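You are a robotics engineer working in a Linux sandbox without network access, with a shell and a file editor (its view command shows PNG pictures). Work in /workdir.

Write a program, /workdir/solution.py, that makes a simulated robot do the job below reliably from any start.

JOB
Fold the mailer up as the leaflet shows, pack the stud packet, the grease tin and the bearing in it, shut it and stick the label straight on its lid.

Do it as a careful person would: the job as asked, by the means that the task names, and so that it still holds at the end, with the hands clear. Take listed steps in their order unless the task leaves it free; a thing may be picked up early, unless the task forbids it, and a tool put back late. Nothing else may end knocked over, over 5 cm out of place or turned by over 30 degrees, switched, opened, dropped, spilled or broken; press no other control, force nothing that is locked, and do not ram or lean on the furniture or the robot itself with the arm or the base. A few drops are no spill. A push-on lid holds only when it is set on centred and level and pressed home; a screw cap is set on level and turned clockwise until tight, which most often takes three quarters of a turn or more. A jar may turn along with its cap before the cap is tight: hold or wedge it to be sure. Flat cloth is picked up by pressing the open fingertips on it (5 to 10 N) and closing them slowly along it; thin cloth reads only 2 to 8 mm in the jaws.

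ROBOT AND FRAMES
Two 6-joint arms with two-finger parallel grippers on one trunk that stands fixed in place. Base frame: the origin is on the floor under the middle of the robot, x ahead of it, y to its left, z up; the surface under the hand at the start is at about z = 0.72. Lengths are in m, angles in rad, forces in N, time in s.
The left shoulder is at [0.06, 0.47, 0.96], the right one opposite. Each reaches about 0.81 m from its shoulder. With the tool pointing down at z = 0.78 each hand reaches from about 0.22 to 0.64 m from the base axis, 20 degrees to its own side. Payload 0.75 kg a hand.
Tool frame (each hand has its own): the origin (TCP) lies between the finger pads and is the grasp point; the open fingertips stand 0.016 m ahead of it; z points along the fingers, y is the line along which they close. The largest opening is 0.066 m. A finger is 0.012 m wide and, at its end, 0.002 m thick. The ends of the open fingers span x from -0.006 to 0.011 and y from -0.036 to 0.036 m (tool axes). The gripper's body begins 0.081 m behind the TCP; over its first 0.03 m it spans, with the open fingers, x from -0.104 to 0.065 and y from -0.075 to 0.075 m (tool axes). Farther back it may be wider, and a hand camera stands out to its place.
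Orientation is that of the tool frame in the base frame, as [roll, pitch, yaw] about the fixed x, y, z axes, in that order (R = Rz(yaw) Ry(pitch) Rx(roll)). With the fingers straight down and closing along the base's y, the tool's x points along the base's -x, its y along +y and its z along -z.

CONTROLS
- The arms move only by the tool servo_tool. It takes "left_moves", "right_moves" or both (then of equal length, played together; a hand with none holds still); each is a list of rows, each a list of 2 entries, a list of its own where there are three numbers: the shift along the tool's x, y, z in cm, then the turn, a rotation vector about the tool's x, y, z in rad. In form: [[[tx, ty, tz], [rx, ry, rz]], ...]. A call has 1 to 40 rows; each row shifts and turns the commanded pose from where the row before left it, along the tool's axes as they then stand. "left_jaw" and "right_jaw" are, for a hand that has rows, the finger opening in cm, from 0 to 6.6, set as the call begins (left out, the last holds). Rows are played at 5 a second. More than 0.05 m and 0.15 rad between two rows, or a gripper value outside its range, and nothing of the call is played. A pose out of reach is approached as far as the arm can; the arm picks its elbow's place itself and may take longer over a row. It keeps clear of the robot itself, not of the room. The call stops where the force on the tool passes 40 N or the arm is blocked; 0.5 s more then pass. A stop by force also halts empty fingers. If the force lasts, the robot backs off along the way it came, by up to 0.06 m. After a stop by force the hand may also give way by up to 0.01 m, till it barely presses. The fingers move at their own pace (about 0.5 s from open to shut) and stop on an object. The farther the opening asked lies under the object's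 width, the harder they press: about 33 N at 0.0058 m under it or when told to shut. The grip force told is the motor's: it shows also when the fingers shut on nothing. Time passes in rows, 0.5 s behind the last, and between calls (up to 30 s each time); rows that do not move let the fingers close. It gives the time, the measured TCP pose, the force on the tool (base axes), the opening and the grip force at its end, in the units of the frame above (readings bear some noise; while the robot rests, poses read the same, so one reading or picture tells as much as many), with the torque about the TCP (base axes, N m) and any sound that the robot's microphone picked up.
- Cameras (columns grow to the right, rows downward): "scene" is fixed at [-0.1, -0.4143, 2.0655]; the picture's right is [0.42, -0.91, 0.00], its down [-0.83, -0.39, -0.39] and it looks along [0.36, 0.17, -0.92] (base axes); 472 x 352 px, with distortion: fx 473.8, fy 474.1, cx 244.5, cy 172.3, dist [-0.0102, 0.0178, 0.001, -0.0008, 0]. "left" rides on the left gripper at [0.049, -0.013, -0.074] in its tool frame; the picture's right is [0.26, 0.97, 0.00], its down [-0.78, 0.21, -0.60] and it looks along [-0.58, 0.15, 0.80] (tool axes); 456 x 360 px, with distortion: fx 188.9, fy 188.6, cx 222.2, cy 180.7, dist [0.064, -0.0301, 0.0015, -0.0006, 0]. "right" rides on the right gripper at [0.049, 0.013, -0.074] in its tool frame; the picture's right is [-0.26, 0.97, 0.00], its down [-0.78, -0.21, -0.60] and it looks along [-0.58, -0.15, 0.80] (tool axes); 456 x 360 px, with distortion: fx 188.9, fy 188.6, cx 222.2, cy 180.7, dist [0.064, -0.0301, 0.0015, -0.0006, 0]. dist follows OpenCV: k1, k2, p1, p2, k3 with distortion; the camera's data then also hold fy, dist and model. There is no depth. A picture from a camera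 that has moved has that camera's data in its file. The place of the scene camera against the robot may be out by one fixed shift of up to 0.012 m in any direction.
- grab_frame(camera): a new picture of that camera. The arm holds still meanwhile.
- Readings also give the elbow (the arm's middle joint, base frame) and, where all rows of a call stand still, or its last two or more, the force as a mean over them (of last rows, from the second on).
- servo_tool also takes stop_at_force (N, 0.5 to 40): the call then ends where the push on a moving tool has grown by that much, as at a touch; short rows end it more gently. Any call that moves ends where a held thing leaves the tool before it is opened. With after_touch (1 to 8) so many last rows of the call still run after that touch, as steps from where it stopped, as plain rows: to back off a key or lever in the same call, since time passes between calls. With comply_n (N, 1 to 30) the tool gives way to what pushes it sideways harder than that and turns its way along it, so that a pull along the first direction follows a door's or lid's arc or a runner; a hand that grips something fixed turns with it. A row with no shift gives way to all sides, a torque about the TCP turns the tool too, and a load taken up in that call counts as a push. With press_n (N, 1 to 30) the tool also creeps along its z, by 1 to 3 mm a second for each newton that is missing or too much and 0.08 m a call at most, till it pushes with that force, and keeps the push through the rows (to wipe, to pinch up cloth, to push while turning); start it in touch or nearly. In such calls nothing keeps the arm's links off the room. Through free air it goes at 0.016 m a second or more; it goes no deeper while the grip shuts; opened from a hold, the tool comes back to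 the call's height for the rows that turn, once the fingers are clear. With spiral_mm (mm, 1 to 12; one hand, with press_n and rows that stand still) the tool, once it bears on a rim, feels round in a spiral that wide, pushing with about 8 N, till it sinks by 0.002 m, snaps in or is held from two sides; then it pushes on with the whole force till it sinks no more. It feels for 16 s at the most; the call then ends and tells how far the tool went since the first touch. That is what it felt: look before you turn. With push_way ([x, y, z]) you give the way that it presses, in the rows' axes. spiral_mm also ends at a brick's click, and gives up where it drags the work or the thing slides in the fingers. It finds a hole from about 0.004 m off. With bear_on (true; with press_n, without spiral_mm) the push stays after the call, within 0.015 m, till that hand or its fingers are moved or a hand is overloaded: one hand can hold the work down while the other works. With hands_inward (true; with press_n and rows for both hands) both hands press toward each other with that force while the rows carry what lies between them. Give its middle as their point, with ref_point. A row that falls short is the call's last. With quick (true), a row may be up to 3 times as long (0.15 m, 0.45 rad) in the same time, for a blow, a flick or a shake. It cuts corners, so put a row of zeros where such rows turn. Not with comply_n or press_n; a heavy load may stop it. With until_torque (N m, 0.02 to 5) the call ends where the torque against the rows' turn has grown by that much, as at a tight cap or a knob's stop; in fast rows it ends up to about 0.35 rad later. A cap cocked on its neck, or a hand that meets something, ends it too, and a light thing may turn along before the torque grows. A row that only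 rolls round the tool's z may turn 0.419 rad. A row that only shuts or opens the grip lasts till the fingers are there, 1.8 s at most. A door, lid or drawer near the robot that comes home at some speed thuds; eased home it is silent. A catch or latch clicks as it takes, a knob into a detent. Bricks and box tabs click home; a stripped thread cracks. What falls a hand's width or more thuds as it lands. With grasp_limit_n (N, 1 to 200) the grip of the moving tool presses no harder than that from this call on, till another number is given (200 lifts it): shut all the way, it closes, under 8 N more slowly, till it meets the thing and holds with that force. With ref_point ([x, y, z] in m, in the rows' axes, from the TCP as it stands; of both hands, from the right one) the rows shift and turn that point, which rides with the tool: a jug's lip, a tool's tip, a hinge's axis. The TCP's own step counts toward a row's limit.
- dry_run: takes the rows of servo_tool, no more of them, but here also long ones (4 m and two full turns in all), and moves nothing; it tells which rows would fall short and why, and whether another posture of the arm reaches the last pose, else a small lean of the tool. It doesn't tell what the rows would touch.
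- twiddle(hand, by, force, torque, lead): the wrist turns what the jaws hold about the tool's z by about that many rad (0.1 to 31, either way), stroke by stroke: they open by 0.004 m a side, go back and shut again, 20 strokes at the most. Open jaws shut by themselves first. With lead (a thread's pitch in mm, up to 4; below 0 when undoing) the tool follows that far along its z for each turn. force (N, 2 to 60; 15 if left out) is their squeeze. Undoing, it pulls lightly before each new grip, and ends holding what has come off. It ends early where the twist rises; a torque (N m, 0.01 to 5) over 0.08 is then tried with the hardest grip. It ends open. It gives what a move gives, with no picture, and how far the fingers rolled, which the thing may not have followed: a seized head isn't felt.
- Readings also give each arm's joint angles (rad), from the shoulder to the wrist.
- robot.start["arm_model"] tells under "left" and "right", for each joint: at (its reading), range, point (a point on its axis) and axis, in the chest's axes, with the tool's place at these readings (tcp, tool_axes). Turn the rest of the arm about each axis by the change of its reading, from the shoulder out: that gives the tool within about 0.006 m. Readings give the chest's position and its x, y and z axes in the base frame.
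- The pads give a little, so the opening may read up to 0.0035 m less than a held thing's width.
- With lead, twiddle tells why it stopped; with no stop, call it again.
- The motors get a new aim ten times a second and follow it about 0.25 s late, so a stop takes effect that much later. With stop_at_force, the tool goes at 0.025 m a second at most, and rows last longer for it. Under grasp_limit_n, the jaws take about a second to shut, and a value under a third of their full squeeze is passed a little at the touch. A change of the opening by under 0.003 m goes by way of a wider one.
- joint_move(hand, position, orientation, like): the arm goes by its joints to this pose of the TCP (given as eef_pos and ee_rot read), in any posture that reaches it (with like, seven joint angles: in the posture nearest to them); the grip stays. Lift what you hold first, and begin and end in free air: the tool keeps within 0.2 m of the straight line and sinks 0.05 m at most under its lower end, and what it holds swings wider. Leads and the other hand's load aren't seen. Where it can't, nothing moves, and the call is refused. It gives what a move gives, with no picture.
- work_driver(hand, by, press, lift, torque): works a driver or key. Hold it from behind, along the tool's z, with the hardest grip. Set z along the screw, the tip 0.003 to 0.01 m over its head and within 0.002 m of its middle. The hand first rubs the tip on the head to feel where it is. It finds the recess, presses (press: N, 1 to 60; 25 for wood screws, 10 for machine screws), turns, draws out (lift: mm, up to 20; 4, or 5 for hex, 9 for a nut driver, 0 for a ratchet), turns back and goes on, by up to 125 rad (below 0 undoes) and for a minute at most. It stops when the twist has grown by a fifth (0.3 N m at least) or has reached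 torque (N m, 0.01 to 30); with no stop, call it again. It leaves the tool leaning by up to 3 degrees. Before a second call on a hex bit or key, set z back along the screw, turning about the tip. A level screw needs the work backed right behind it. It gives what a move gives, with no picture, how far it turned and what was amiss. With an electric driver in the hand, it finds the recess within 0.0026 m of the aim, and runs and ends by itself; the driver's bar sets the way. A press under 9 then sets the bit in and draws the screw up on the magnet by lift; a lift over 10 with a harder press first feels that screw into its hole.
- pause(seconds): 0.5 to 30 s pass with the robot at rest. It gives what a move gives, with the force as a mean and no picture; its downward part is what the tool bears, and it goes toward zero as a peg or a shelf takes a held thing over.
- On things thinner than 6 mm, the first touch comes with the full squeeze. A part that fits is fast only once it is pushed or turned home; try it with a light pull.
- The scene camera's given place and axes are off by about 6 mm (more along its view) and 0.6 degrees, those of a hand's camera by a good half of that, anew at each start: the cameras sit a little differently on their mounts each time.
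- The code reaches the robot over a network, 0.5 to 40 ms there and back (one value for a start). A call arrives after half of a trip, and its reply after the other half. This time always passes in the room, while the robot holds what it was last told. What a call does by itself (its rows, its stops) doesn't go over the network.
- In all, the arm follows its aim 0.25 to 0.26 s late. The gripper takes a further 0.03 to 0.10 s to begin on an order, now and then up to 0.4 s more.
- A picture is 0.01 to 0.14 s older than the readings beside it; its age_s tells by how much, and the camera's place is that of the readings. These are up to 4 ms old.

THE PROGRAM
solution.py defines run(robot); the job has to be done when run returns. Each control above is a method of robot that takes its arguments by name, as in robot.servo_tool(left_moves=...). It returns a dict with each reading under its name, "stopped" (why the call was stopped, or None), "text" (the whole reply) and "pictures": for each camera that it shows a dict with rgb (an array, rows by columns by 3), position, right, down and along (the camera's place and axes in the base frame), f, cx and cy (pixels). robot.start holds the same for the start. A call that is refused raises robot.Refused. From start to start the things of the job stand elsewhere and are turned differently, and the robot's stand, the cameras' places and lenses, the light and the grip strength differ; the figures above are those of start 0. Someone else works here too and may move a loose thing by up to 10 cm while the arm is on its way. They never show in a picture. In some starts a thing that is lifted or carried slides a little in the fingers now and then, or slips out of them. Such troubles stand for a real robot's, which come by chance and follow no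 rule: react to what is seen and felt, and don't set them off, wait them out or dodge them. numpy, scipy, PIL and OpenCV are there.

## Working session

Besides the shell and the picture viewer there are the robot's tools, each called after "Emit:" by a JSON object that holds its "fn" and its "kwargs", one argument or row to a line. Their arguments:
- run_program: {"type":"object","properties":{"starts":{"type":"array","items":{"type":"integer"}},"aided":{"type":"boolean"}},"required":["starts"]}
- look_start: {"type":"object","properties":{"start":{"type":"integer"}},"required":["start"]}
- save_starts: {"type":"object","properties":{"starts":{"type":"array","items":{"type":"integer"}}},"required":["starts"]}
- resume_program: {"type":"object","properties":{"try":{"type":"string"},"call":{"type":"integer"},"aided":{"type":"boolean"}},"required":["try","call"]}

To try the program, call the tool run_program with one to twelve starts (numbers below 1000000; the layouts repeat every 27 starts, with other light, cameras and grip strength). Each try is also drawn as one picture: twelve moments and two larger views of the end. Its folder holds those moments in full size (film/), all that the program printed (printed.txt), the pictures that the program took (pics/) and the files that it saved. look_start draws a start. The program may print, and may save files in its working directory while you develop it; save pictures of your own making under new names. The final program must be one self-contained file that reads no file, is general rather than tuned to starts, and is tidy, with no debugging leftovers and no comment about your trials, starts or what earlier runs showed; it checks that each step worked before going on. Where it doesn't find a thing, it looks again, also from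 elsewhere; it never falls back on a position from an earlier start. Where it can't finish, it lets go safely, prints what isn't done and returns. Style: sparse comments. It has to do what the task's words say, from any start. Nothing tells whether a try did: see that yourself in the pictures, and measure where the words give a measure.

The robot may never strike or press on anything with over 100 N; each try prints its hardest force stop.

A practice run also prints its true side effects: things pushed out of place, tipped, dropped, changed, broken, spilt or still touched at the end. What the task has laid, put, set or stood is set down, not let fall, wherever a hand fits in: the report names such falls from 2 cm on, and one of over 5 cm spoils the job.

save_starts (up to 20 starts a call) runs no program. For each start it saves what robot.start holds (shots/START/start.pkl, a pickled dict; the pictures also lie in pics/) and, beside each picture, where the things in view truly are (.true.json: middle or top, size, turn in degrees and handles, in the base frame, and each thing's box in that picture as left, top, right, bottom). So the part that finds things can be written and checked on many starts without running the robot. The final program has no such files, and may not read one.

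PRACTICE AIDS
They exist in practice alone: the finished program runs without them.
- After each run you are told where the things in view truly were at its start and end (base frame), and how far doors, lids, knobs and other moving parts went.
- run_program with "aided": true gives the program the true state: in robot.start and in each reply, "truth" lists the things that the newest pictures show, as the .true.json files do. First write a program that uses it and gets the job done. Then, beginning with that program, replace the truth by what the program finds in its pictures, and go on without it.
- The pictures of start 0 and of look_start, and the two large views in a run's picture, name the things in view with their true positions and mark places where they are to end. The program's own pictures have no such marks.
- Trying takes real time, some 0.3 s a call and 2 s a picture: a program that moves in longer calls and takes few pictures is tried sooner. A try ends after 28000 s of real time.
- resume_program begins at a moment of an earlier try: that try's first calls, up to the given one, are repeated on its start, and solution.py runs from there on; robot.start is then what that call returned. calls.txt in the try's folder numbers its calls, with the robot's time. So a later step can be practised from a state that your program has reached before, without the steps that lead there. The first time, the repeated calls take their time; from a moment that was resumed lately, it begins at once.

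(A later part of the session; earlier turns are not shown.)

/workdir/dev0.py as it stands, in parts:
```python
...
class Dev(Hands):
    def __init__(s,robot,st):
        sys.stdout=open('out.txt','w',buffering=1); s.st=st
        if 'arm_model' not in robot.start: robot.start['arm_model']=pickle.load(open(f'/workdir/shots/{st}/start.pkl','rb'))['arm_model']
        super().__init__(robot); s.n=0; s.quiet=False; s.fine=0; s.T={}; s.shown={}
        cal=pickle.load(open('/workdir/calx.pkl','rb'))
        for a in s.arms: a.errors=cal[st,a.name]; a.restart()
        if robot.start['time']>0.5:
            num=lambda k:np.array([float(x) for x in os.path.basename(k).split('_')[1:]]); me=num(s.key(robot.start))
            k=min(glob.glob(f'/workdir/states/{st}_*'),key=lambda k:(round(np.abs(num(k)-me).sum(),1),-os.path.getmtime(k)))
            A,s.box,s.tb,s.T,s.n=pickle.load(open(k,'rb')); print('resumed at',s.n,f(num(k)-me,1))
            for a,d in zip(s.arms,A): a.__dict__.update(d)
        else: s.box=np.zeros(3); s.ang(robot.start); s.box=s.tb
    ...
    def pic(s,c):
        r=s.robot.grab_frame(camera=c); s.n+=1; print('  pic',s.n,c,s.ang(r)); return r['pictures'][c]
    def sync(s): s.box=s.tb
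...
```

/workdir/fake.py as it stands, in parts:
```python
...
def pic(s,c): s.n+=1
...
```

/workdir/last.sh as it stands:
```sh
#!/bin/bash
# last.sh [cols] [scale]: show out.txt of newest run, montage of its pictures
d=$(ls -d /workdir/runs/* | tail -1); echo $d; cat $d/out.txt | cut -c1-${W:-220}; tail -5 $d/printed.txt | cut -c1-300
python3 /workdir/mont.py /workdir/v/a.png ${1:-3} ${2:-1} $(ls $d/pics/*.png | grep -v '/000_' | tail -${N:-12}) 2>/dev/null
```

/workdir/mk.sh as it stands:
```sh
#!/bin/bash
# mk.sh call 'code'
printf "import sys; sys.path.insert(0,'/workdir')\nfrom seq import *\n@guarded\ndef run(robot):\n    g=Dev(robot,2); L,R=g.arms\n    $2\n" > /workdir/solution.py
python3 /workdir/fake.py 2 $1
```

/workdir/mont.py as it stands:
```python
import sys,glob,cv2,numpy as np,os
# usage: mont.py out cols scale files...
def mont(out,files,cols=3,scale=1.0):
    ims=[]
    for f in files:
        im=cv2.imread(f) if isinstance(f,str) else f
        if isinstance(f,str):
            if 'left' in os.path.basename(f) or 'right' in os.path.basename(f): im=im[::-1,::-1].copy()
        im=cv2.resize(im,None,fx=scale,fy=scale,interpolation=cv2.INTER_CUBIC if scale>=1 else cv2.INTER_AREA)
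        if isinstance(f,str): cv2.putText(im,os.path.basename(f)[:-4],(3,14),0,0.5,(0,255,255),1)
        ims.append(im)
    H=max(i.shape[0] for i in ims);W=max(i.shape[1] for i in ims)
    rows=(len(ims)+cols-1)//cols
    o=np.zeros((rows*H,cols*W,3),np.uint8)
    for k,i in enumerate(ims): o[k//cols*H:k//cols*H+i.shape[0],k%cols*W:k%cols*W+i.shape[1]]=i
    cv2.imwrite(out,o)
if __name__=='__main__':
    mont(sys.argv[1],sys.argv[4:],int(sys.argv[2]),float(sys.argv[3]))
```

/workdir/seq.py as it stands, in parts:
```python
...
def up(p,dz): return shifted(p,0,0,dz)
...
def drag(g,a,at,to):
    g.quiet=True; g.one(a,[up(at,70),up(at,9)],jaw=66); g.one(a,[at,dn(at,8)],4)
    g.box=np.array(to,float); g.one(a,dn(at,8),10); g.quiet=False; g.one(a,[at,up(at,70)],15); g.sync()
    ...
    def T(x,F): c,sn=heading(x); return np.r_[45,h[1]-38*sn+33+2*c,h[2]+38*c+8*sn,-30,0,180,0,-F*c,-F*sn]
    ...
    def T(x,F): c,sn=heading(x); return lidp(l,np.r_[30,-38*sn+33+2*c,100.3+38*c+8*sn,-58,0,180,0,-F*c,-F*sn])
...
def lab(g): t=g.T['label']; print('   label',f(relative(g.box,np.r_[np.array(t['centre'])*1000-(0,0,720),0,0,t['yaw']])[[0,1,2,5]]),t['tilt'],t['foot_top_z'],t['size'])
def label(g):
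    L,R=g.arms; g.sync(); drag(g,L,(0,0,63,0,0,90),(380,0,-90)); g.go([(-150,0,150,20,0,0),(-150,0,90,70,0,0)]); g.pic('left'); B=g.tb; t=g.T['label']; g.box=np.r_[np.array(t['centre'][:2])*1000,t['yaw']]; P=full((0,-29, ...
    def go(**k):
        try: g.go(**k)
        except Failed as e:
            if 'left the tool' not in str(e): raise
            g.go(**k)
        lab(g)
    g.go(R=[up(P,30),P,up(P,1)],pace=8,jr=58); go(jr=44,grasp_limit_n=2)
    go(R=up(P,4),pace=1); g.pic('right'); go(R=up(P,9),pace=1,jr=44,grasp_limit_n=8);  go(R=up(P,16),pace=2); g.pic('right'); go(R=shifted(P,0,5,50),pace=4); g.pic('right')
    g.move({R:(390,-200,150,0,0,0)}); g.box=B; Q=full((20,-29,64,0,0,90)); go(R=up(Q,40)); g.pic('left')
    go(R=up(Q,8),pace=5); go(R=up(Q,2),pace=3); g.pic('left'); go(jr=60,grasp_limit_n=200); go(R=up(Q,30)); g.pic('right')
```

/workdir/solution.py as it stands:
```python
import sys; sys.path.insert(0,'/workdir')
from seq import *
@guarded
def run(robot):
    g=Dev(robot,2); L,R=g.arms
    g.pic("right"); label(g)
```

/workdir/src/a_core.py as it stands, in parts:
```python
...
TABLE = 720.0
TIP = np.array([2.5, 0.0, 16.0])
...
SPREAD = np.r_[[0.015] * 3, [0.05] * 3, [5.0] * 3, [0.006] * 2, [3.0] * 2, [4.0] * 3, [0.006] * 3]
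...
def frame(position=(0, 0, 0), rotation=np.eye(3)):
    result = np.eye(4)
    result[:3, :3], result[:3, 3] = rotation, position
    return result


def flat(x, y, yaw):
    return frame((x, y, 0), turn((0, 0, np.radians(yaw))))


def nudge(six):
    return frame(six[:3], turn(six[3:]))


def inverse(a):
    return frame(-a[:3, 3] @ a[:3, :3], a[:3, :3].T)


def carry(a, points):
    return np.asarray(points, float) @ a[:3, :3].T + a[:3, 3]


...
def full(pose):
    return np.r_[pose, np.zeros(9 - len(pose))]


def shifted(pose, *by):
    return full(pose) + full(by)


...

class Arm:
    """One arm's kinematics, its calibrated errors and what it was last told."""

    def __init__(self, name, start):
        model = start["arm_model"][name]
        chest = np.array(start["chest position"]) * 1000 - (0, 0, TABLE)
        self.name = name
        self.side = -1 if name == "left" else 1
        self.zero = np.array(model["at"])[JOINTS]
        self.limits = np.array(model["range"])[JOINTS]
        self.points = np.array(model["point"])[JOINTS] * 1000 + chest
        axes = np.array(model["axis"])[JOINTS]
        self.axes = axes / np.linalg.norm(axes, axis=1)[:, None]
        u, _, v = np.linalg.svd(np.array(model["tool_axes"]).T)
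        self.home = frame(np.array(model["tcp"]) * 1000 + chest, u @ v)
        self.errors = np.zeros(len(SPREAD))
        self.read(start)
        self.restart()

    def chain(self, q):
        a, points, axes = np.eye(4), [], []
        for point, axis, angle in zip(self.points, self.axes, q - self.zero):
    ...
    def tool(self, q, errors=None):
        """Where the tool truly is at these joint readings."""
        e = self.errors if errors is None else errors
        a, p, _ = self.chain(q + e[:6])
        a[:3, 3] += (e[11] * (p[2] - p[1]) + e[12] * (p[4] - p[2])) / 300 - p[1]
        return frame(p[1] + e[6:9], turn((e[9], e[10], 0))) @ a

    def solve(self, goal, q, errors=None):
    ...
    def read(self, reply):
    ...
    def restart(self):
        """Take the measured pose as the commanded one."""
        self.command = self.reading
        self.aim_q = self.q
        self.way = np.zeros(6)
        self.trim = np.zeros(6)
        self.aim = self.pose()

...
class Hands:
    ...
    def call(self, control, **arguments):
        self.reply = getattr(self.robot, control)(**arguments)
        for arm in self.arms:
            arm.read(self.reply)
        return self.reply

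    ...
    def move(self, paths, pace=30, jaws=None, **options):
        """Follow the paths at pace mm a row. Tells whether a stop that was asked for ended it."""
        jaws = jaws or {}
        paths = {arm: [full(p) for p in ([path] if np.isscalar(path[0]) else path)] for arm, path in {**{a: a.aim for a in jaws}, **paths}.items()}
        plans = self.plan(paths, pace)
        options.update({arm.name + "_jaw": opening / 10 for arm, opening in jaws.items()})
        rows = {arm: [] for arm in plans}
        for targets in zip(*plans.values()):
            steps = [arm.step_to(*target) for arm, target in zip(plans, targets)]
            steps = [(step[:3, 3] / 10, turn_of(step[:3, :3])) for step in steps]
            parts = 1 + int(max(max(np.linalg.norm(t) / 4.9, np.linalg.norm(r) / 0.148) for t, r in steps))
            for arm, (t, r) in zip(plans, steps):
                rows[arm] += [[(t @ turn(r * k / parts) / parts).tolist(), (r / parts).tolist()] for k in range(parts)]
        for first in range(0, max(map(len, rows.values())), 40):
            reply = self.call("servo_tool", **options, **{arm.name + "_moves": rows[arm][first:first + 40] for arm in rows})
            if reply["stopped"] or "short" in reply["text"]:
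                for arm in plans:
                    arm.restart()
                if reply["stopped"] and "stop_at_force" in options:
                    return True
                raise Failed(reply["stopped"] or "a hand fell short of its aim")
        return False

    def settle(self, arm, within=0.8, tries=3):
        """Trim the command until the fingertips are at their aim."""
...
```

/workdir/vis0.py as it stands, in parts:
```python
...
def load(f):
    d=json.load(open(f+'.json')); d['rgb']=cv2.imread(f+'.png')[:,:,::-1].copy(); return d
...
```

View /workdir/v/a.png

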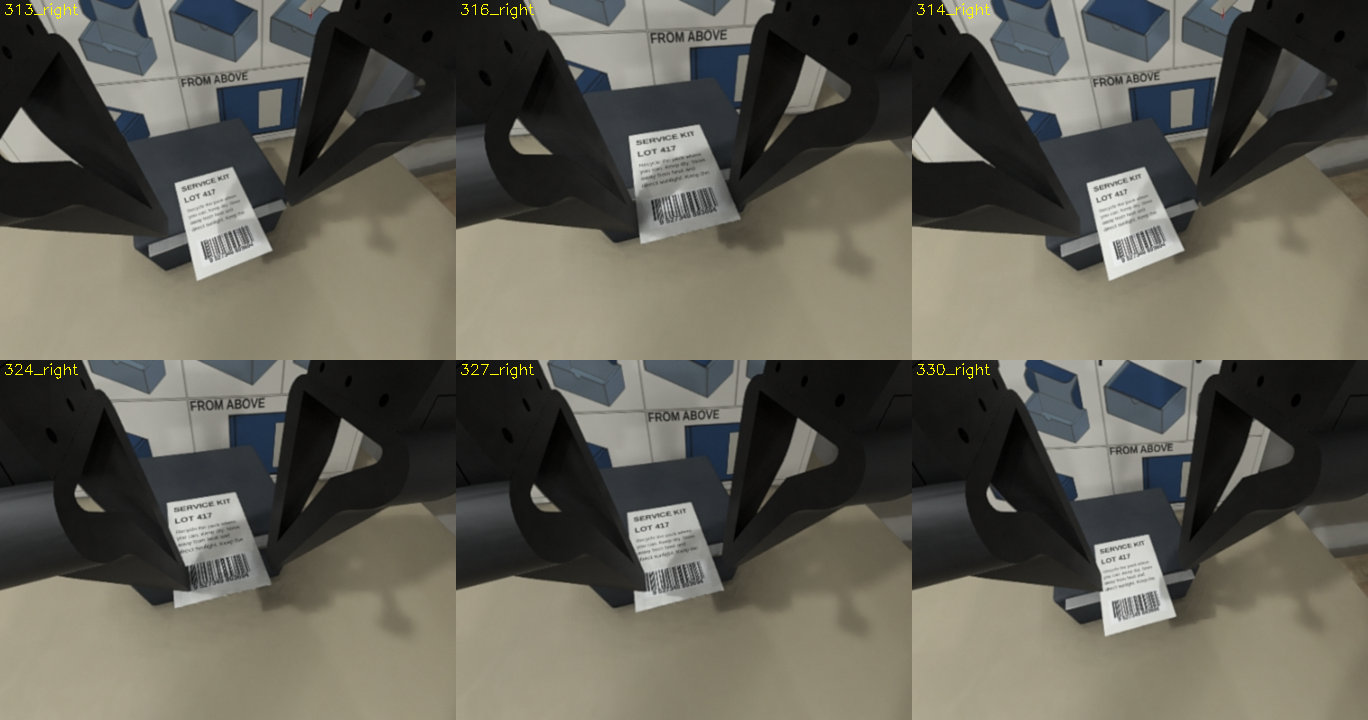

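```bash
cd /workdir && cat vis0.py blank0.py mkcal.py; cat runs/007_start2/solution.py | head -50; cat runs/055_start2/pics/324_right.json; python3 - <<'E'
import pickle,numpy as np
np.set_printoptions(suppress=True,precision=3,linewidth=200)
c=pickle.load(open('/workdir/calx.pkl','rb'))
for k,v in c.items(): print(k,v)
s=pickle.load(open('/workdir/shots/2/start.pkl','rb'))
print(s.keys()); print({k:v for k,v in s['pictures']['left'].items() if k!='rgb'})
E
```

```text
import json,cv2,numpy as np
from scipy.spatial.transform import Rotation as Rot
def load(f):
    d=json.load(open(f+'.json')); d['rgb']=cv2.imread(f+'.png')[:,:,::-1].copy(); return d
def KD(p): return np.array([[p['f'],0,p['cx']],[0,p.get('fy',p['f']),p['cy']],[0,0,1]]),np.array(p.get('dist',[0]*5),float)
def camT(p):
    T=np.eye(4); U,_,V=np.linalg.svd(np.array([p['right'],p['down'],p['along']]).T); T[:3,:3]=U@V; T[:3,3]=p['position']; return T
def proj(p,T,X):
    Y=(X-T[:3,3])@T[:3,:3]; x=Y[...,0]/Y[...,2]; y=Y[...,1]/Y[...,2]
    K,d=KD(p); r=np.minimum(x*x+y*y,3.0); k=1+d[0]*r+d[1]*r*r+d[4]*r**3
    xd=x*k+2*d[2]*x*y+d[3]*(r+2*x*x); yd=y*k+d[2]*(r+2*y*y)+2*d[3]*x*y
    o=np.stack([K[0,0]*xd+K[0,2],K[1,1]*yd+K[1,2]],-1); o[Y[...,2]<0.01]=-1e4
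    return o
def boxT(x,y,yaw,z=0.72):
    T=np.eye(4);T[:3,:3]=Rot.from_euler('z',yaw,degrees=True).as_matrix();T[:3,3]=[x,y,z];return T
def ortho(p,T,B,z=0.003,s=2.5,u=(-240,240),v=(-140,290)):
    U,V=np.meshgrid(np.arange(u[0],u[1],1/s),np.arange(v[1],v[0],-1/s))
    X=np.stack([U/1000,V/1000,U*0+z],-1)@B[:3,:3].T+B[:3,3]
    m=proj(p,T,X).astype(np.float32)
    return cv2.remap(p['rgb'],m[...,0],m[...,1],cv2.INTER_CUBIC)
from vis0 import *
from scipy.ndimage import map_coordinates, gaussian_filter1d
from scipy.optimize import least_squares
HALF=np.array([(0,-101),(7,-104),(10,-111.4),(85,-111.4),(105,-110),(130,-96),(130,-55),(130,-51.5),(149.3,-51.5),(149.3,-47),(216,-44),(216,-12),(216,12),(216,44),(149.3,47),(149.3,51.5),(130,51.5),(130,55),(130,96),(105,110),(85,111.5),(77,113),(90,117),(105,126),(118,139),(128,154),(128,186),(77,205),(77,212.7),(71,212.7),(71,245),(65,259),(51,265),(0,265)],float)
SKIP={0,1,6,8,11,14,16,20,27,28}
def samples(half,step=5):
    P=[];N=[];I=[];F=[]
    for i,(a,b) in enumerate(zip(HALF,HALF[1:])):
        if i in SKIP: continue
        n=max(1,int(np.linalg.norm(b-a)/step)); a,b=half[i],half[i+1]; t=(b-a)/np.linalg.norm(b-a)
        for k in range(n):
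            f=(k+.5)/n
            for s in (1,-1): P.append((a+(b-a)*f)*[s,1]);N.append([t[1]*s,-t[0]]);I.append(i)
    return np.array(P)/1000,np.array(N),np.array(I)
def apply(T,x):
    D=np.eye(4);D[:3,:3]=Rot.from_rotvec(x[3:]).as_matrix();D[:3,3]=x[:3];return T@D
def measure(p,T,half,w):
    P,N,I=samples(half)
    z=np.where(((T[:2,3]-P)*N).sum(1)>0,0,0.003); X=np.c_[P,z]
    u=proj(p,T,X); t=proj(p,T,X+np.c_[-N[:,1],N[:,0],z*0]*.001)-u; n=np.c_[t[:,1],-t[:,0]]; n/=np.linalg.norm(n,axis=1)[:,None]+1e-9
    n*=np.sign(((proj(p,T,X+np.c_[N,z*0]*.001)-u)*n).sum(1))[:,None]
    s=np.arange(-w-7,w+7.1,.5); g=u[:,None]+n[:,None]*s[None,:,None]
    c=[map_coordinates(p['rgb'][...,k].astype(float),[g[...,1],g[...,0]],order=1) for k in range(3)]
    blue=(c[2]>1.35*c[0]+8); tab=(c[0]>c[2]*1.05)&(c[0]>70)
    d=gaussian_filter1d(c[0],1.5,axis=1,order=1)
    ok=(np.roll(blue,6,1)|np.roll(blue,12,1))&np.roll(tab,-6,1); ok[:,:14]=0;ok[:,-14:]=0
    k=np.argmax(d*ok,1); r=np.arange(len(k)); k=np.clip(k,1,len(s)-2)
    a,b,e=d[r,k-1],d[r,k],d[r,k+1]; good=ok[r,k]&(b>3)&(b>=a)&(b>=e)
    off=s[k]+.5*.5*(a-e)/(a-2*b+e-1e-9)
    return good,z,u+n*off[:,None],n
def fit(p,T,half=HALF,ws=(25,15,8,4,3)):
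    T0=T;x=np.zeros(6);P,N,I=samples(half)
    for w in ws:
        good,z,m,n=measure(p,T,half,w); X=np.c_[P,z][good]
        f=lambda x:np.r_[((proj(p,apply(T0,x),X)-m[good])*n[good]).sum(1),x/np.r_[[.02]*3,[.1]*3]]
        r=least_squares(f,x,loss='cauchy',f_scale=max(.4,w/8)); x=r.x; T=apply(T0,x)
    return T,x,(good,z,m,n),np.median(np.abs(r.fun[:-6])) if good.any() else 9,np.sqrt(np.diag(np.linalg.inv(r.jac.T@r.jac)))
import sys; sys.path.insert(0,'src')
from a_core import *
from vis0 import camT
import pickle
half,data=pickle.load(open('cal007.pkl','rb')); out={}
def mm(T): T=T.copy(); T[:3,3]=T[:3,3]*1000-(0,0,720); return T
for st in (2,6):
  s=pickle.load(open(f'shots/{st}/start.pkl','rb'))
  for h in ('left','right'):
    A=Arm(h,s); D=[]
    for d in data:
        if d[0]==st and d[2]==h: A.read(d[4][1]); D.append((A.q,inverse(A.reading)@mm(camT(d[3])),mm(d[1]@d[5])))
    print(np.std([d[1][:3,3] for d in D],0))
    def res(x):
        o=[]
        for q,C,T in D: E=inverse(A.tool(q,x)@nudge(x[13:]))@T@inverse(C); o.append(np.r_[E[:3,3],turn_of(E[:3,:3])*200])
        return np.array(o)
    r=least_squares(lambda y:np.r_[res(y*SPREAD).ravel()*2,y],0*SPREAD); out[st,h]=r.x*SPREAD; print(np.round(r.x,1),res(out[st,h]).std(0).round(2))
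pickle.dump(out,open('calx.pkl','wb'))
import sys; sys.path.insert(0,'/workdir')
from lib0 import *
from kin0 import *
def run(robot):
    sys.stdout=open('out.txt','w',buffering=1)
    g=Rig(robot); g.frame(); rng=np.random.default_rng(1)
    K={h:Kin(robot.start['arm_model'][h]) for h in H}
    g.sync('left',(-150,40,150),ori(20,15)); g.sync('right',(150,40,150),ori(160,15))
    q0={h:K[h].ik(g.cmd[h][0],g.cmd[h][1].as_matrix(),np.array(g.r[h+'_joint angles'])[IDX]) for h in H}
    def at(h,q):
        p,R,_=K[h].fk(q); R=Rot.from_matrix(R)
        return g.B[1].inv().apply(p+R.apply([0,0,TIP])-g.B[0])*1000,g.B[1].inv()*R
    S=np.array([1,1,-1,1,1,1])
    for d in (30,40,45,45,45,40,35,30,25,20,10,0,-10,-10,-5,0,5,10,15,20,30,100,100,0,0):
        g.go(**{h:at(h,q0[h]+S*d/1000) for h in H},step=10)
    g.wait(5);g.go(**{h:at(h,q0[h]) for h in H},step=10)
    pickle.dump(g.log,open('log1.pkl','wb'))
    pics=[]
    for k in range(16):
        t={}
        for h,s in (('left',-1),('right',1)):
            for _ in range(100):
                p=(s*rng.uniform(130,190),rng.uniform(-20,160),rng.uniform(50,170)); R=ori(90+s*rng.uniform(40,140),rng.uniform(0,45),rng.uniform(-70,70))
                P,RR=g.w(h,p,R); q=K[h].ik(P,RR.as_matrix(),q0[h])
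                if abs(q[3])<1.2 and q[4]>0.35 and q[2]>0.5 and abs(q[5])<2.8 and np.linalg.norm(K[h].fk(q)[0]-P)<1e-4: break
            t[h]=(p,R)
        g.go(**t)
        for h in H: pics.append((h,g.pic(h),g.log[-1]))
    pickle.dump(pics,open('pics.pkl','wb'))
    g.save()
{"position": [0.3378, -0.4982, 0.8854], "right": [0.1275, 0.9918, 0.0103], "down": [0.7879, -0.1076, 0.6064], "along": [0.6025, -0.0692, -0.7952], "f": 188.9, "cx": 222.2, "cy": 180.7, "fy": 188.6, "dist": [0.064, -0.0301, 0.0015, -0.0006, 0], "model": "radial", "age_s": 0.032}(2, 'left') [-0.008 -0.007 -0.     0.025 -0.016 -0.092 -2.294 -2.393 -1.327 -0.004  0.007 -3.591 -2.229 -5.665  0.275  1.989 -0.002 -0.006  0.001]
(2, 'right') [ 0.003 -0.003  0.    -0.012  0.013  0.032  3.076  4.267 -1.102 -0.002  0.001 -2.405 -0.738 -0.246 -1.785 -4.63   0.008  0.002  0.   ]
(6, 'left') [ 0.004 -0.002  0.008 -0.008  0.054 -0.055 14.025 -4.444 -1.048  0.002 -0.005 -2.221 -1.313  3.577  6.222 -1.468 -0.003 -0.005  0.001]
(6, 'right') [ 0.018 -0.003 -0.009 -0.05   0.003 -0.061 -1.884  4.6   -0.589 -0.01   0.003 -3.416 -0.749 -1.194 -1.106  1.569  0.002 -0.006 -0.001]
dict_keys(['stopped', 'text', 'time', 'left_eef_pos', 'left_ee_rot', 'left_ft_force', 'left_ft_torque', 'left_opening', 'left_grip_force', 'left_joint angles', 'left_elbow', 'right_eef_pos', 'right_ee_rot', 'right_ft_force', 'right_ft_torque', 'right_opening', 'right_grip_force', 'right_joint angles', 'right_elbow', 'chest position', 'chest axes', 'pictures', 'arm_model'])
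{'position': array([0.324, 0.178, 1.098]), 'right': array([-0.254,  0.967,  0.018]), 'down': array([0.785, 0.195, 0.588]), 'along': array([ 0.565,  0.163, -0.809]), 'f': 188.9, 'cx': 222.2, 'cy': 180.7, 'fy': 188.6, 'dist': array([ 0.064, -0.03 ,  0.002, -0.001,  0.   ]), 'model': 'radial', 'age_s': 0.032}
```

```bash
cd /workdir && python3 - <<'E'
import re
s=open('src/a_core.py').read()
s=s.replace('''        self.read(start)
        self.restart()

    def chain''','''        self.read(start)
        self.restart()
        self.mount = inverse(self.reading) @ camera_frame(start["pictures"][name])

    def chain''')
s=s.replace('''class Arm:''','''def squared(axes):
    u, _, v = np.linalg.svd(np.array(axes).T)
    return u @ v


def camera_frame(picture):
    return frame(np.array(picture["position"]) * 1000 - (0, 0, TABLE), squared([picture[key] for key in ("right", "down", "along")]))


class Arm:''')
s=s.replace('''        u, _, v = np.linalg.svd(np.array(model["tool_axes"]).T)
        self.home = frame(np.array(model["tcp"]) * 1000 + chest, u @ v)''','''        self.home = frame(np.array(model["tcp"]) * 1000 + chest, squared(model["tool_axes"]))''')
open('src/a_core.py','w').write(s)
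s=open('dev0.py').read()
s=s.replace("""        super().__init__(robot);""","""        s0=pickle.load(open(f'/workdir/shots/{st}/start.pkl','rb')); robot.start['pictures']=s0['pictures']
        super().__init__(robot)
        for a in s.arms: a.mount=Arm(a.name,s0).mount
       """).replace("from a_core import *","from b_sight import *")
s=s.replace("return r['pictures'][c]","return Shot(r['pictures'][c],getattr(s,c,None))")
open('dev0.py','w').write(s)
E
cat > src/b_sight.py <<'E'
from a_core import *


class Shot:
    """A picture with its lens and the joint readings that it was taken at."""

    def __init__(self, picture, arm=None):
        self.rgb = picture["rgb"].astype(np.float32)
        self.focal = np.array([picture["f"], picture.get("fy", picture["f"])])
        self.centre = np.array([picture["cx"], picture["cy"]])
        self.dist = np.array(picture.get("dist", np.zeros(5)), float)
        self.arm = arm
        self.given = camera_frame(picture)
        if arm:
            self.q = arm.solve(self.given @ inverse(arm.mount), arm.q, 0 * SPREAD)[0]

    def camera(self, errors=None):
        if not self.arm:
            return self.given
        errors = self.arm.errors if errors is None else errors
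        return self.arm.tool(self.q, errors) @ nudge(errors[13:]) @ self.arm.mount

    def project(self, points, camera):
        x, y, z = np.moveaxis(carry(inverse(camera), points), -1, 0)
        x, y = x / np.maximum(z, 1), y / np.maximum(z, 1)
        k1, k2, p1, p2, k3 = self.dist
        r = np.minimum(x * x + y * y, 2.7)
        k = 1 + r * (k1 + r * (k2 + r * k3)) + 2 * np.clip(p1 * y + p2 * x, -0.1, 0.1)
        return np.stack([x * k + p2 * r, y * k + p1 * r], -1) * self.focal + self.centre

    def colours(self, pixels):
        return cv2.remap(self.rgb, pixels.clip(-9, 9999).astype(np.float32), None, cv2.INTER_LINEAR)

    def edges(self, pixels, normals, width, rate):
        """Search along each normal for the edge that rate(colours) = (level, inside, outside) describes."""
        steps = np.arange(-width - 5, width + 5.1, 0.5)
        level, inside, outside = rate(self.colours(pixels[:, None] + normals[:, None] * steps[:, None]))
        slope = gaussian_filter1d(level, 1.5, axis=1, order=1)
        fits = (np.roll(inside, 5, 1) | np.roll(inside, 9, 1)) & np.roll(outside, -5, 1) & (np.abs(steps) <= width)
        rows, best = np.arange(len(pixels)), np.argmax(slope * fits, 1).clip(1)
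        before, peak, after = (slope[rows, best + k] for k in (-1, 0, 1))
        found = fits[rows, best] & (peak > 2) & (peak >= before) & (peak >= after)
        offset = steps[best] + (before - after) / 4 / np.minimum(before - 2 * peak + after, -1e-6)
        return found, pixels + normals * offset[:, None]


def outline_points(corners, step):
    """Points along an anticlockwise outline and the way it runs at each."""
    points, ways = [], []
    for a, b in zip(corners, np.roll(corners, -1, 0)):
        length = np.linalg.norm(b - a)
        count = int(length / step)
        points += [a + (b - a) * (k + 0.5) / count for k in range(count)]
        ways += [(b - a) / length] * count
    return np.array(points), np.array(ways)


def unit(vectors):
    return vectors / (np.linalg.norm(vectors, axis=-1, keepdims=True) + 1e-9)


LABEL = np.array([(-25, -37.5, 0), (25, -37.5, 0), (25, 37.5, 0), (-25, 37.5, 0)])


def fit_label(shot, guess):
    """The label's (x, y, z, yaw) and the share of its outline that was seen."""
    camera, (points, ways) = shot.camera(), outline_points(LABEL, 2.5)

    def pixels(place, points):
        return shot.project(carry(flat(*place[[0, 1, 3]]), points) + (0, 0, place[2]), camera)

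    def rate(colours):
        blue = colours[..., 2]
        return -blue, (blue > 0.6 * white) & (blue > 0.85 * colours[..., 0]), blue > 0.2 * white

    place = guess = np.array(guess, float)
    for width in (14, 8, 4, 2):
        white = np.percentile(shot.colours(pixels(place, points * 0.7)[None])[..., 2], 75)
        at = pixels(place, points)
        normals = unit(pixels(place, points + ways) - at)[:, ::-1] * (-1, 1)
        found, seen = shot.edges(at, normals, width, rate)
        fit = least_squares(lambda p: np.r_[((pixels(p, points) - seen) * normals)[found].sum(1), (p - guess) / 20], place, loss="cauchy", f_scale=width / 6)
        place = fit.x
    return place, np.sum(np.abs(fit.fun[:-4]) < 0.7) / len(points)
E
cat > off.py <<'E'
"""offline helpers: load pictures of runs as Shots"""
import sys,json,pickle,glob,os,re; sys.path.insert(0,'/workdir/src')
from b_sight import *
np.set_printoptions(suppress=True,precision=1,linewidth=200)
def f(v,d=0): return '('+' '.join(f'{x:z.{d}f}' for x in v)+')'
def start(st): return pickle.load(open(f'/workdir/shots/{st}/start.pkl','rb'))
_A={}
def arms(st):
    if st not in _A:
        s=start(st); _A[st]={h:Arm(h,s) for h in ('left','right')}; cal=pickle.load(open('/workdir/calx.pkl','rb'))
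        for h,a in _A[st].items(): a.errors=cal.get((st,h),a.errors); a.q0=a.q
    return _A[st]
def load(fn,st=None):
    fn=fn[:-4] if fn.endswith('.png') else fn
    if st is None: st=int(re.search(r'(?:start|shots/)(\d+)',fn).group(1))
    d=json.load(open(fn+'.json')); d['rgb']=cv2.imread(fn+'.png')[:,:,::-1].copy(); a=arms(st).get(fn.split('_')[-1])
    if a:
        rng=np.random.default_rng(0); goal=camera_frame(d)@inverse(a.mount); sol=[]
        for k in range(12):
            q,m=a.solve(goal,a.q0+(k>0)*rng.normal(0,1,6)*(.5,.3,.3,1.2,.3,2),0*SPREAD)
            if m<.1: sol.append(q)
        a.q=min(sol,key=lambda q:10*(q[4]<0)+abs(q[3])+abs(q[0]))
    return Shot(d,a)
def canvas(s,k=2): return cv2.resize(np.clip(s.rgb[:,:,::-1],0,255).astype(np.uint8),None,fx=k,fy=k,interpolation=cv2.INTER_CUBIC)
def dots(im,px,c=(0,0,255),k=2,r=1):
    for p in np.reshape(px,(-1,2)):
        if np.abs(p).max()<5e3: cv2.circle(im,tuple(np.round(((p+.5)*k-.5)*8).astype(int)),r*8,c,-1,cv2.LINE_AA,3)
def sheet(ims,cols,fn='/workdir/v/a.png'):
    h=max(i.shape[0] for i in ims); w=max(i.shape[1] for i in ims); o=np.zeros((h*-(-len(ims)//cols),w*cols,3),np.uint8)
    for n,i in enumerate(ims): o[n//cols*h:n//cols*h+i.shape[0],n%cols*w:n%cols*w+i.shape[1]]=i if i.ndim==3 else i[...,None]
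    cv2.imwrite(fn,o)
E
cat > /tmp/t.py <<'E'
import sys; sys.path.insert(0,'/workdir')
from off import *
ims=[]
for fn,o in (('055_start2/pics/314_right',66),('054_start2/pics/316_right',50),('055_start2/pics/324_right',44),('055_start2/pics/327_right',44),('055_start2/pics/330_right',44)):
    s=load('runs/'+fn); p,sh=fit_label(s,(413,-493,75,-82)); T=s.arm.tool(s.q)
    print(fn,p,round(sh,2),carry(inverse(flat(*p[[0,1,3]])),carry(T,TIP))-(0,0,p[2]))
    im=canvas(s,4); im=(255*(im/255)**.6).astype(np.uint8); dots(im,s.project(carry(flat(*p[[0,1,3]]),outline_points(LABEL,5)[0])+(0,0,p[2]),s.camera()),k=4)
    dots(im,s.project(carry(T,[(x,y*o/2,z) for x in (-2,8) for y in (-1,1) for z in (16,11)]),s.camera()),(0,255,0),4,2); ims.append(im[::-1,::-1][450:1050,550:1250])
sheet(ims[:4],2)
E
python3 /tmp/t.py
```

```text
055_start2/pics/314_right [ 409.8 -491.9   75.6  -84.1] 0.94 [  3.9 -17.4  31.5]
054_start2/pics/316_right [ 409.1 -492.1   76.5  -83.9] 0.71 [  0.5 -23.1  -8.3]
055_start2/pics/324_right [ 409.8 -491.9   75.8  -84.1] 0.66 [  6.2 -24.7  -1.6]
055_start2/pics/327_right [ 409.5 -491.9   76.2  -84.1] 0.73 [  6.  -25.9   9.4]
055_start2/pics/330_right [ 409.8 -491.9   76.1  -84.1] 0.84 [  5.3 -20.3  44.2]
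```

View /workdir/v/a.png

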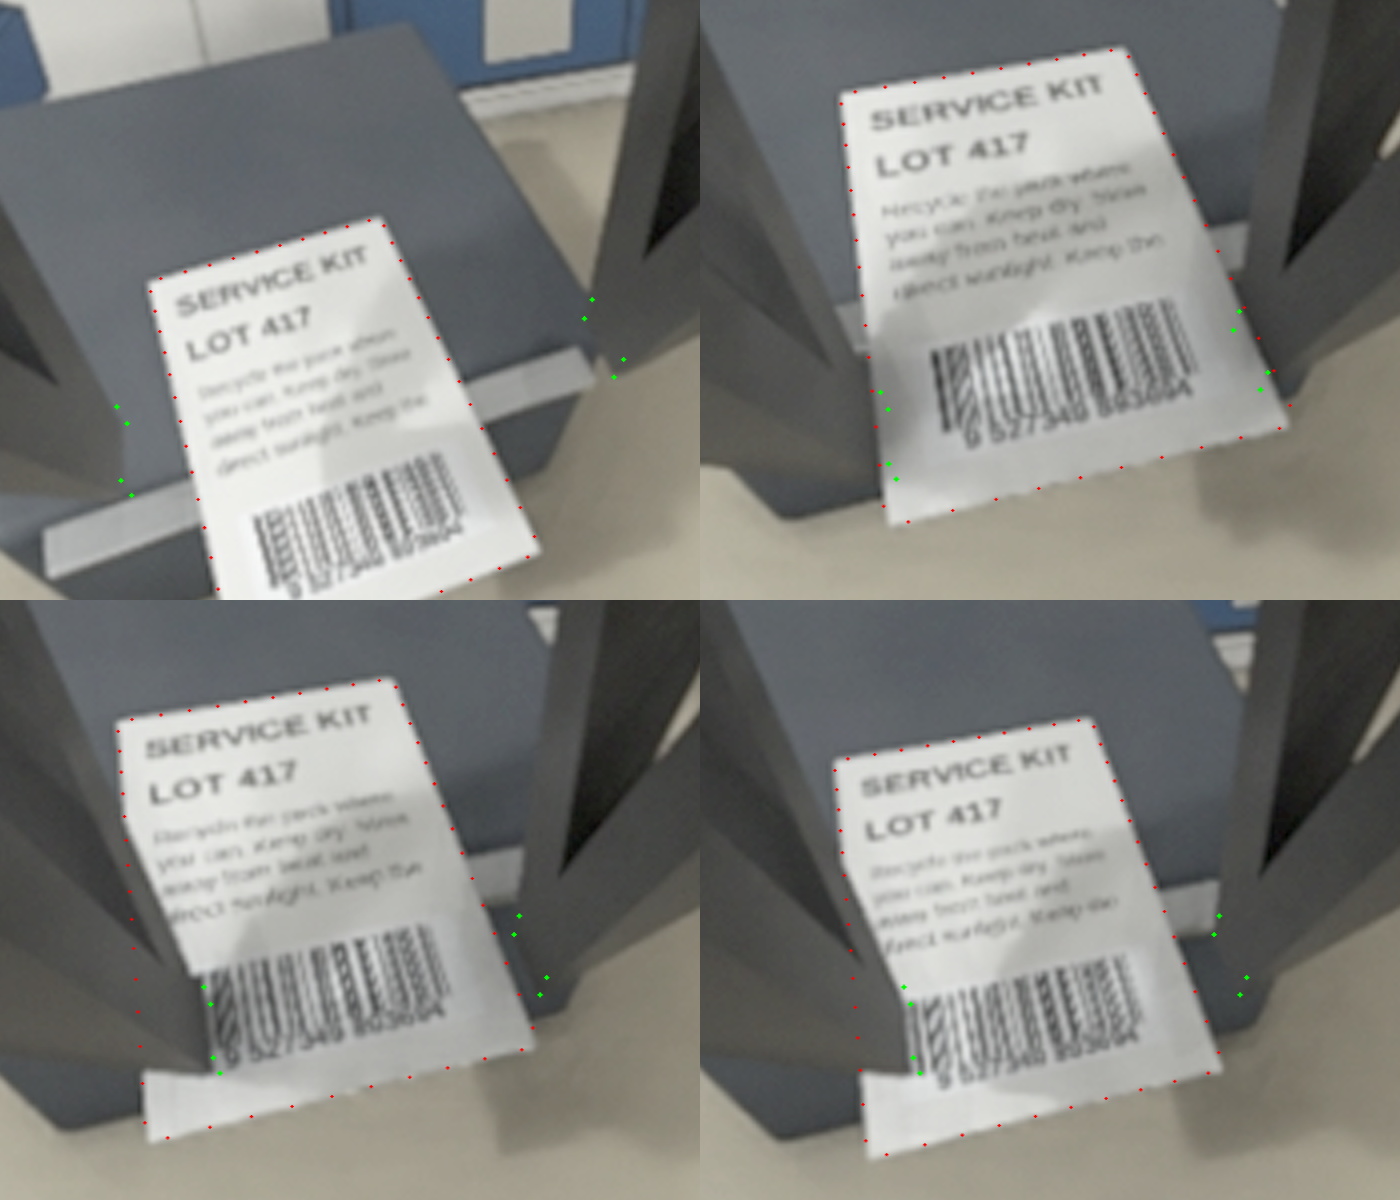

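```bash
cd /workdir && python3 - <<'E'
s=open('seq.py').read()
s=s[:s.index('def label(g):')]+'''def tol(g):
    def go(**k):
        try: g.go(**k)
        except Failed as e:
            if 'left the tool' not in str(e): raise
            g.go(**k)
        lab(g)
    return go
def label0(g):
    L,R=g.arms; g.sync(); drag(g,L,(0,0,63,0,0,90),(380,0,-90)); g.go([(-150,0,150,20,0,0),(-120,0,60,70,0,0)]); g.pic('left'); g.call('pause',seconds=.5)
def label(g,jaw=48,z=70):
    L,R=g.arms; B=g.tb; t=g.T['label']; p,sh=fit_label(g.pic('right'),np.r_[np.array(t['centre'][:2])*1000,75,t['yaw']]); print(p,sh); g.box=p[[0,1,3]]; P=full((0,-27,z+p[2]-75,0,0,90)); g.quiet=False; go=tol(g)
    g.go(R=[up(P,20),P],pace=8,jr=60); g.fine=1; g.settle(R,.6); g.fine=0; go(jr=jaw,grasp_limit_n=3); g.pic('right')
    go(R=up(P,5),pace=1); g.pic('right'); go(R=up(P,12),pace=1); g.pic('right'); go(R=up(P,25),pace=2); go(R=shifted(P,0,5,50),pace=4); g.pic('right')
    g.move({R:(390,-200,150,0,0,0)},15); g.box=B; Q=full((20,-28,62,0,0,90)); go(R=up(Q,40),pace=15); g.pic('left'); g.pic('right'); g.call('pause',seconds=.5)
'''
open('seq.py','w').write(s)
E
./mk.sh 253 'label0(g); label(g)' 2>&1 | tail -3
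```

```text
EXC AttributeError("'NoneType' object has no attribute 'camera'") [('run', 69), ('run', 6), ('label', 230), ('fit_label', 67)]
dry ok
```

Emit:
{"fn": "resume_program", "kwargs": {
  "try": "053_start2",
  "call": 253,
  "aided": true
}}

```text
start 2: the program ran to its end; ended at 614 s after 27 calls; force stops 0; side effects: none; picture: runs/056_start2/film.png
truly, at the start (base frame, m): mailer middle [0.304, -0.015, 0.721], turned -96.0 degrees; stud packet middle [0.252, 0.296, 0.728], turned -146.0 degrees; mailer inside top [0.308, -0.015, 0.723], turned -96.0 degrees; grease tin middle [0.475, 0.259, 0.728], turned -122.0 degrees; bearing middle [0.42, 0.137, 0.728], turned 145.0 degrees; label middle [0.411, -0.496, 0.795], turned -84.0 degrees; mailer right back ear middle [0.373, -0.131, 0.721], turned to 0.0 degrees (shut 90.0, open 0.0); mailer right lid wing middle [0.455, -0.131, 0.721], turned to 0.0 degrees (shut 90.0, open 0.0); mailer right wall top middle [0.288, -0.167, 0.721], turned to -0.0 degrees (shut 90.0, open 0.0); mailer right inner wall middle [0.284, -0.2, 0.721], turned to -0.0 degrees (shut 90.0, open 0.0); mailer right outer wall middle [0.291, -0.133, 0.721], turned to -0.0 degrees (shut 90.0, open 0.0); mailer back wall middle [0.386, -0.024, 0.721], turned to -0.0 degrees (shut 90.0, open 0.0); mailer left inner wall middle [0.324, 0.17, 0.721], turned to -0.0 degrees (shut 90.0, open 0.0); mailer lid middle [0.466, -0.032, 0.721], turned to -0.0 degrees (shut 90.0, open 0.0); mailer left wall top middle [0.321, 0.137, 0.721], turned to -0.0 degrees (shut 90.0, open 0.0); mailer right front ear middle [0.213, -0.113, 0.721], turned to -0.0 degrees (shut 90.0, open 0.0)
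truly, at the end (base frame, m): mailer middle [0.388, 0.005, 0.721], turned -90.0 degrees; label middle [0.411, -0.496, 0.795], turned -84.0 degrees; mailer left wall top middle [0.389, 0.091, 0.783], turned to 85.7 degrees (shut 90.0, open 0.0); mailer left outer wall middle [0.389, 0.094, 0.752], turned to 89.6 degrees (shut 90.0, open 0.0); mailer left inner wall middle [0.389, 0.087, 0.753], turned to 93.6 degrees (shut 90.0, open 0.0); mailer left lid wing middle [0.39, 0.083, 0.758], turned to 89.0 degrees (shut 90.0, open 0.0); mailer left front ear middle [0.357, 0.091, 0.752], turned to 89.4 degrees (shut 90.0, open 0.0); mailer lid middle [0.388, 0.005, 0.78], turned to 91.4 degrees (shut 90.0, open 0.0); mailer right wall top middle [0.388, -0.08, 0.783], turned to 86.9 degrees (shut 90.0, open 0.0); mailer tuck flap middle [0.339, 0.006, 0.751], turned to 88.0 degrees (shut 90.0, open 0.0); mailer front wall middle [0.334, 0.006, 0.752], turned to 85.3 degrees (shut 90.0, open 0.0); mailer right inner wall middle [0.388, -0.076, 0.753], turned to 92.4 degrees (shut 90.0, open 0.0); mailer right front ear middle [0.356, -0.08, 0.752], turned to 89.4 degrees (shut 90.0, open 0.0); mailer right outer wall middle [0.388, -0.083, 0.752], turned to 89.5 degrees (shut 90.0, open 0.0); mailer back wall middle [0.439, 0.005, 0.752], turned to 91.2 degrees (shut 90.0, open 0.0); spacer bush middle [0.358, 0.5, 0.731], turned -90.0 degrees
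truly, parts that move: mailer right back ear turns from 90 (shut) to 0 (open) degrees: 0 at the start, 0 to 0 on the way, 0 at the end; mailer right lid wing turns from 90 (shut) to 0 (open) degrees: 0 at the start, 0 to 0 on the way, 0 at the end; mailer right wall top turns from 90 (shut) to 0 (open) degrees: -0 at the start, -0 to 86.9 on the way, 86.9 at the end; mailer right inner wall turns from 90 (shut) to 0 (open) degrees: -0 at the start, -0 to 92.4 on the way, 92.4 at the end; mailer right outer wall turns from 90 (shut) to 0 (open) degrees: -0 at the start, -0 to 89.5 on the way, 89.5 at the end; mailer back wall turns from 90 (shut) to 0 (open) degrees: -0 at the start, -0 to 91.3 on the way, 91.2 at the end; mailer left inner wall turns from 90 (shut) to 0 (open) degrees: -0 at the start, -0 to 93.6 on the way, 93.6 at the end; mailer lid turns from 90 (shut) to 0 (open) degrees: -0 at the start, -0 to 91.4 on the way, 91.4 at the end
```

```bash
cd /workdir && N=6 ./last.sh 3 1.2
```

```text
/workdir/runs/056_start2
resumed at 253 (0.2 0.1 -0.1 0.0 -0.1 -0.1 0.0)
#257 L(0 0 133) e(1 -1 -3) F(0 1 -3) M(-5 8 0) bw=91 fw=85 lfe=89 liw=94 llw=89 lwt=86 l=91 rfe=89 riw=92 row=90 rwt=87 tf=88  
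#258 L(-120 0 60) e(1 -1 -2) F(-1 -2 1) low=90  
  pic 259 left 
#260   
  pic 261 right 
[ 409.9 -492.2   76.1  -84.1] 0.92
#262 R(0 -27 71) e(1 3 -1) F(0 -1 1) o59 M(-497 29 -6)  
#263 R(0 -27 71) e(-0.4 -0.9 -3.3 0.0 -0.5) F(1 3 -2) o59 M(-497 29 -6)  
#264 R(0 -27 71) e(-1.2 0.0 -0.5 -0.2 0.2) F(1 3 -2) o59 M(-497 29 -6)  
#265 R(0 -27 71) e(-0.2 -0.3 0.2 0.0 -0.2) F(0 -1 -3) o59 M(-497 29 -6)  
#266 R(0 -27 71) e(1 1 1) F(0 1 0) o50 M(-497 29 -6)  
   label (4 1 76 0) 0 [0.795, 0.796] [0.05, 0.075, 0.0]
  pic 267 right M(-497 29 -6)
#268 R(0 -27 76) e(0 0 0) F(0 0 -1) o47 M(-497 29 -6) stopped in row 5 (right hand): the held thing left the tool; the commanded pose is now the measured one 
#269 R(0 -27 76) e(0 3 2) F(-1 -2 -2) o47 M(-497 29 -6)  
   label (4 1 75 0) 0 [0.795, 0.796] [0.05, 0.075, 0.0]
  pic 270 right M(-497 29 -6)
#271 R(0 -27 83) e(1 5 5) F(0 1 -3) o47 M(-497 29 -6)  
   label (4 1 75 0) 0 [0.795, 0.796] [0.05, 0.075, 0.0]
  pic 272 right M(-497 29 -6)
#273 R(0 -27 96) e(1 4 5) F(-1 0 -4) o47 M(-497 29 -6)  
   label (4 1 75 0) 0 [0.795, 0.796] [0.05, 0.075, 0.0]
#274 R(0 -22 121) e(1 4 5) F(1 -1 -2) o47 M(-497 29 -6)  
   label (4 1 75 0) 0 [0.795, 0.796] [0.05, 0.075, 0.0]
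  pic 275 right M(-497 29 -6)
#276 R(-293 10 150) e(1 4 5) F(3 -4 0) o47 M(-497 29 -6)  
#277 R(20 -28 102) e(1 5 5) F(7 -4 0) o47   
   label (501 23 75 6) 0 [0.795, 0.796] [0.05, 0.075, 0.0]
  pic 278 left 
  pic 279 right 
#280   
```

View /workdir/v/a.png

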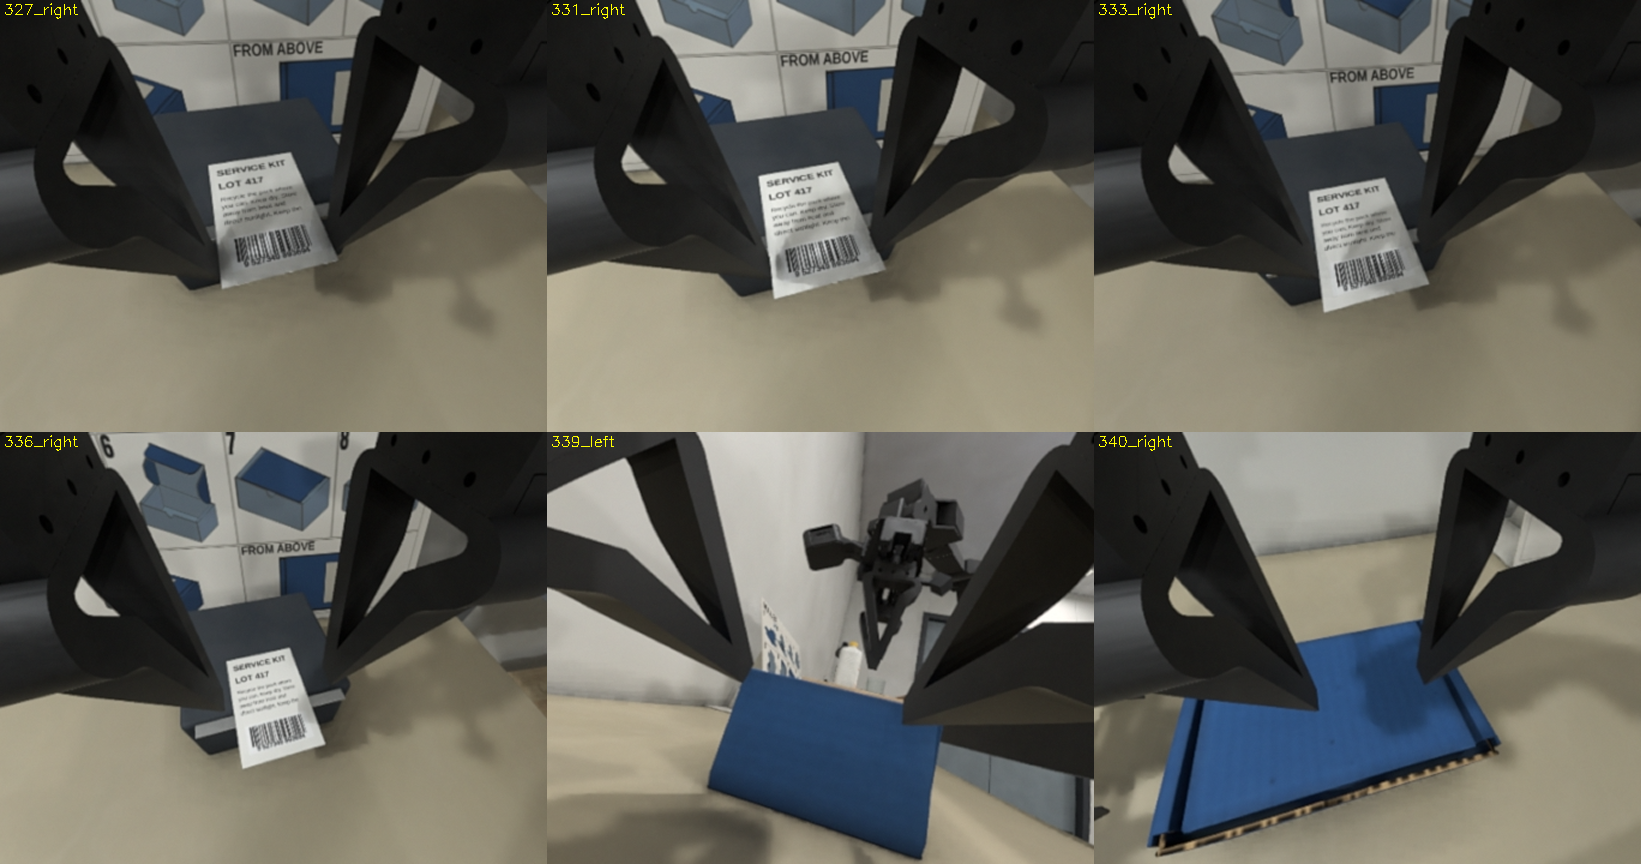

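```bash
cd /workdir && python3 - <<'E'
s=open('seq.py').read()
s=s.replace("go(jr=jaw,grasp_limit_n=3)","go(jr=jaw,grasp_limit_n=12)")
open('seq.py','w').write(s)
s=open('src/a_core.py').read()
s=s.replace('''            if reply["stopped"] or "short" in reply["text"]:
''','''            if reply["stopped"] or "short" in reply["text"]:
                print(reply["text"][:300])
''')
open('src/a_core.py','w').write(s)
E
./mk.sh 260 'label(g,42,66)' >/dev/null 2>&1
```

```text
(no output)
```

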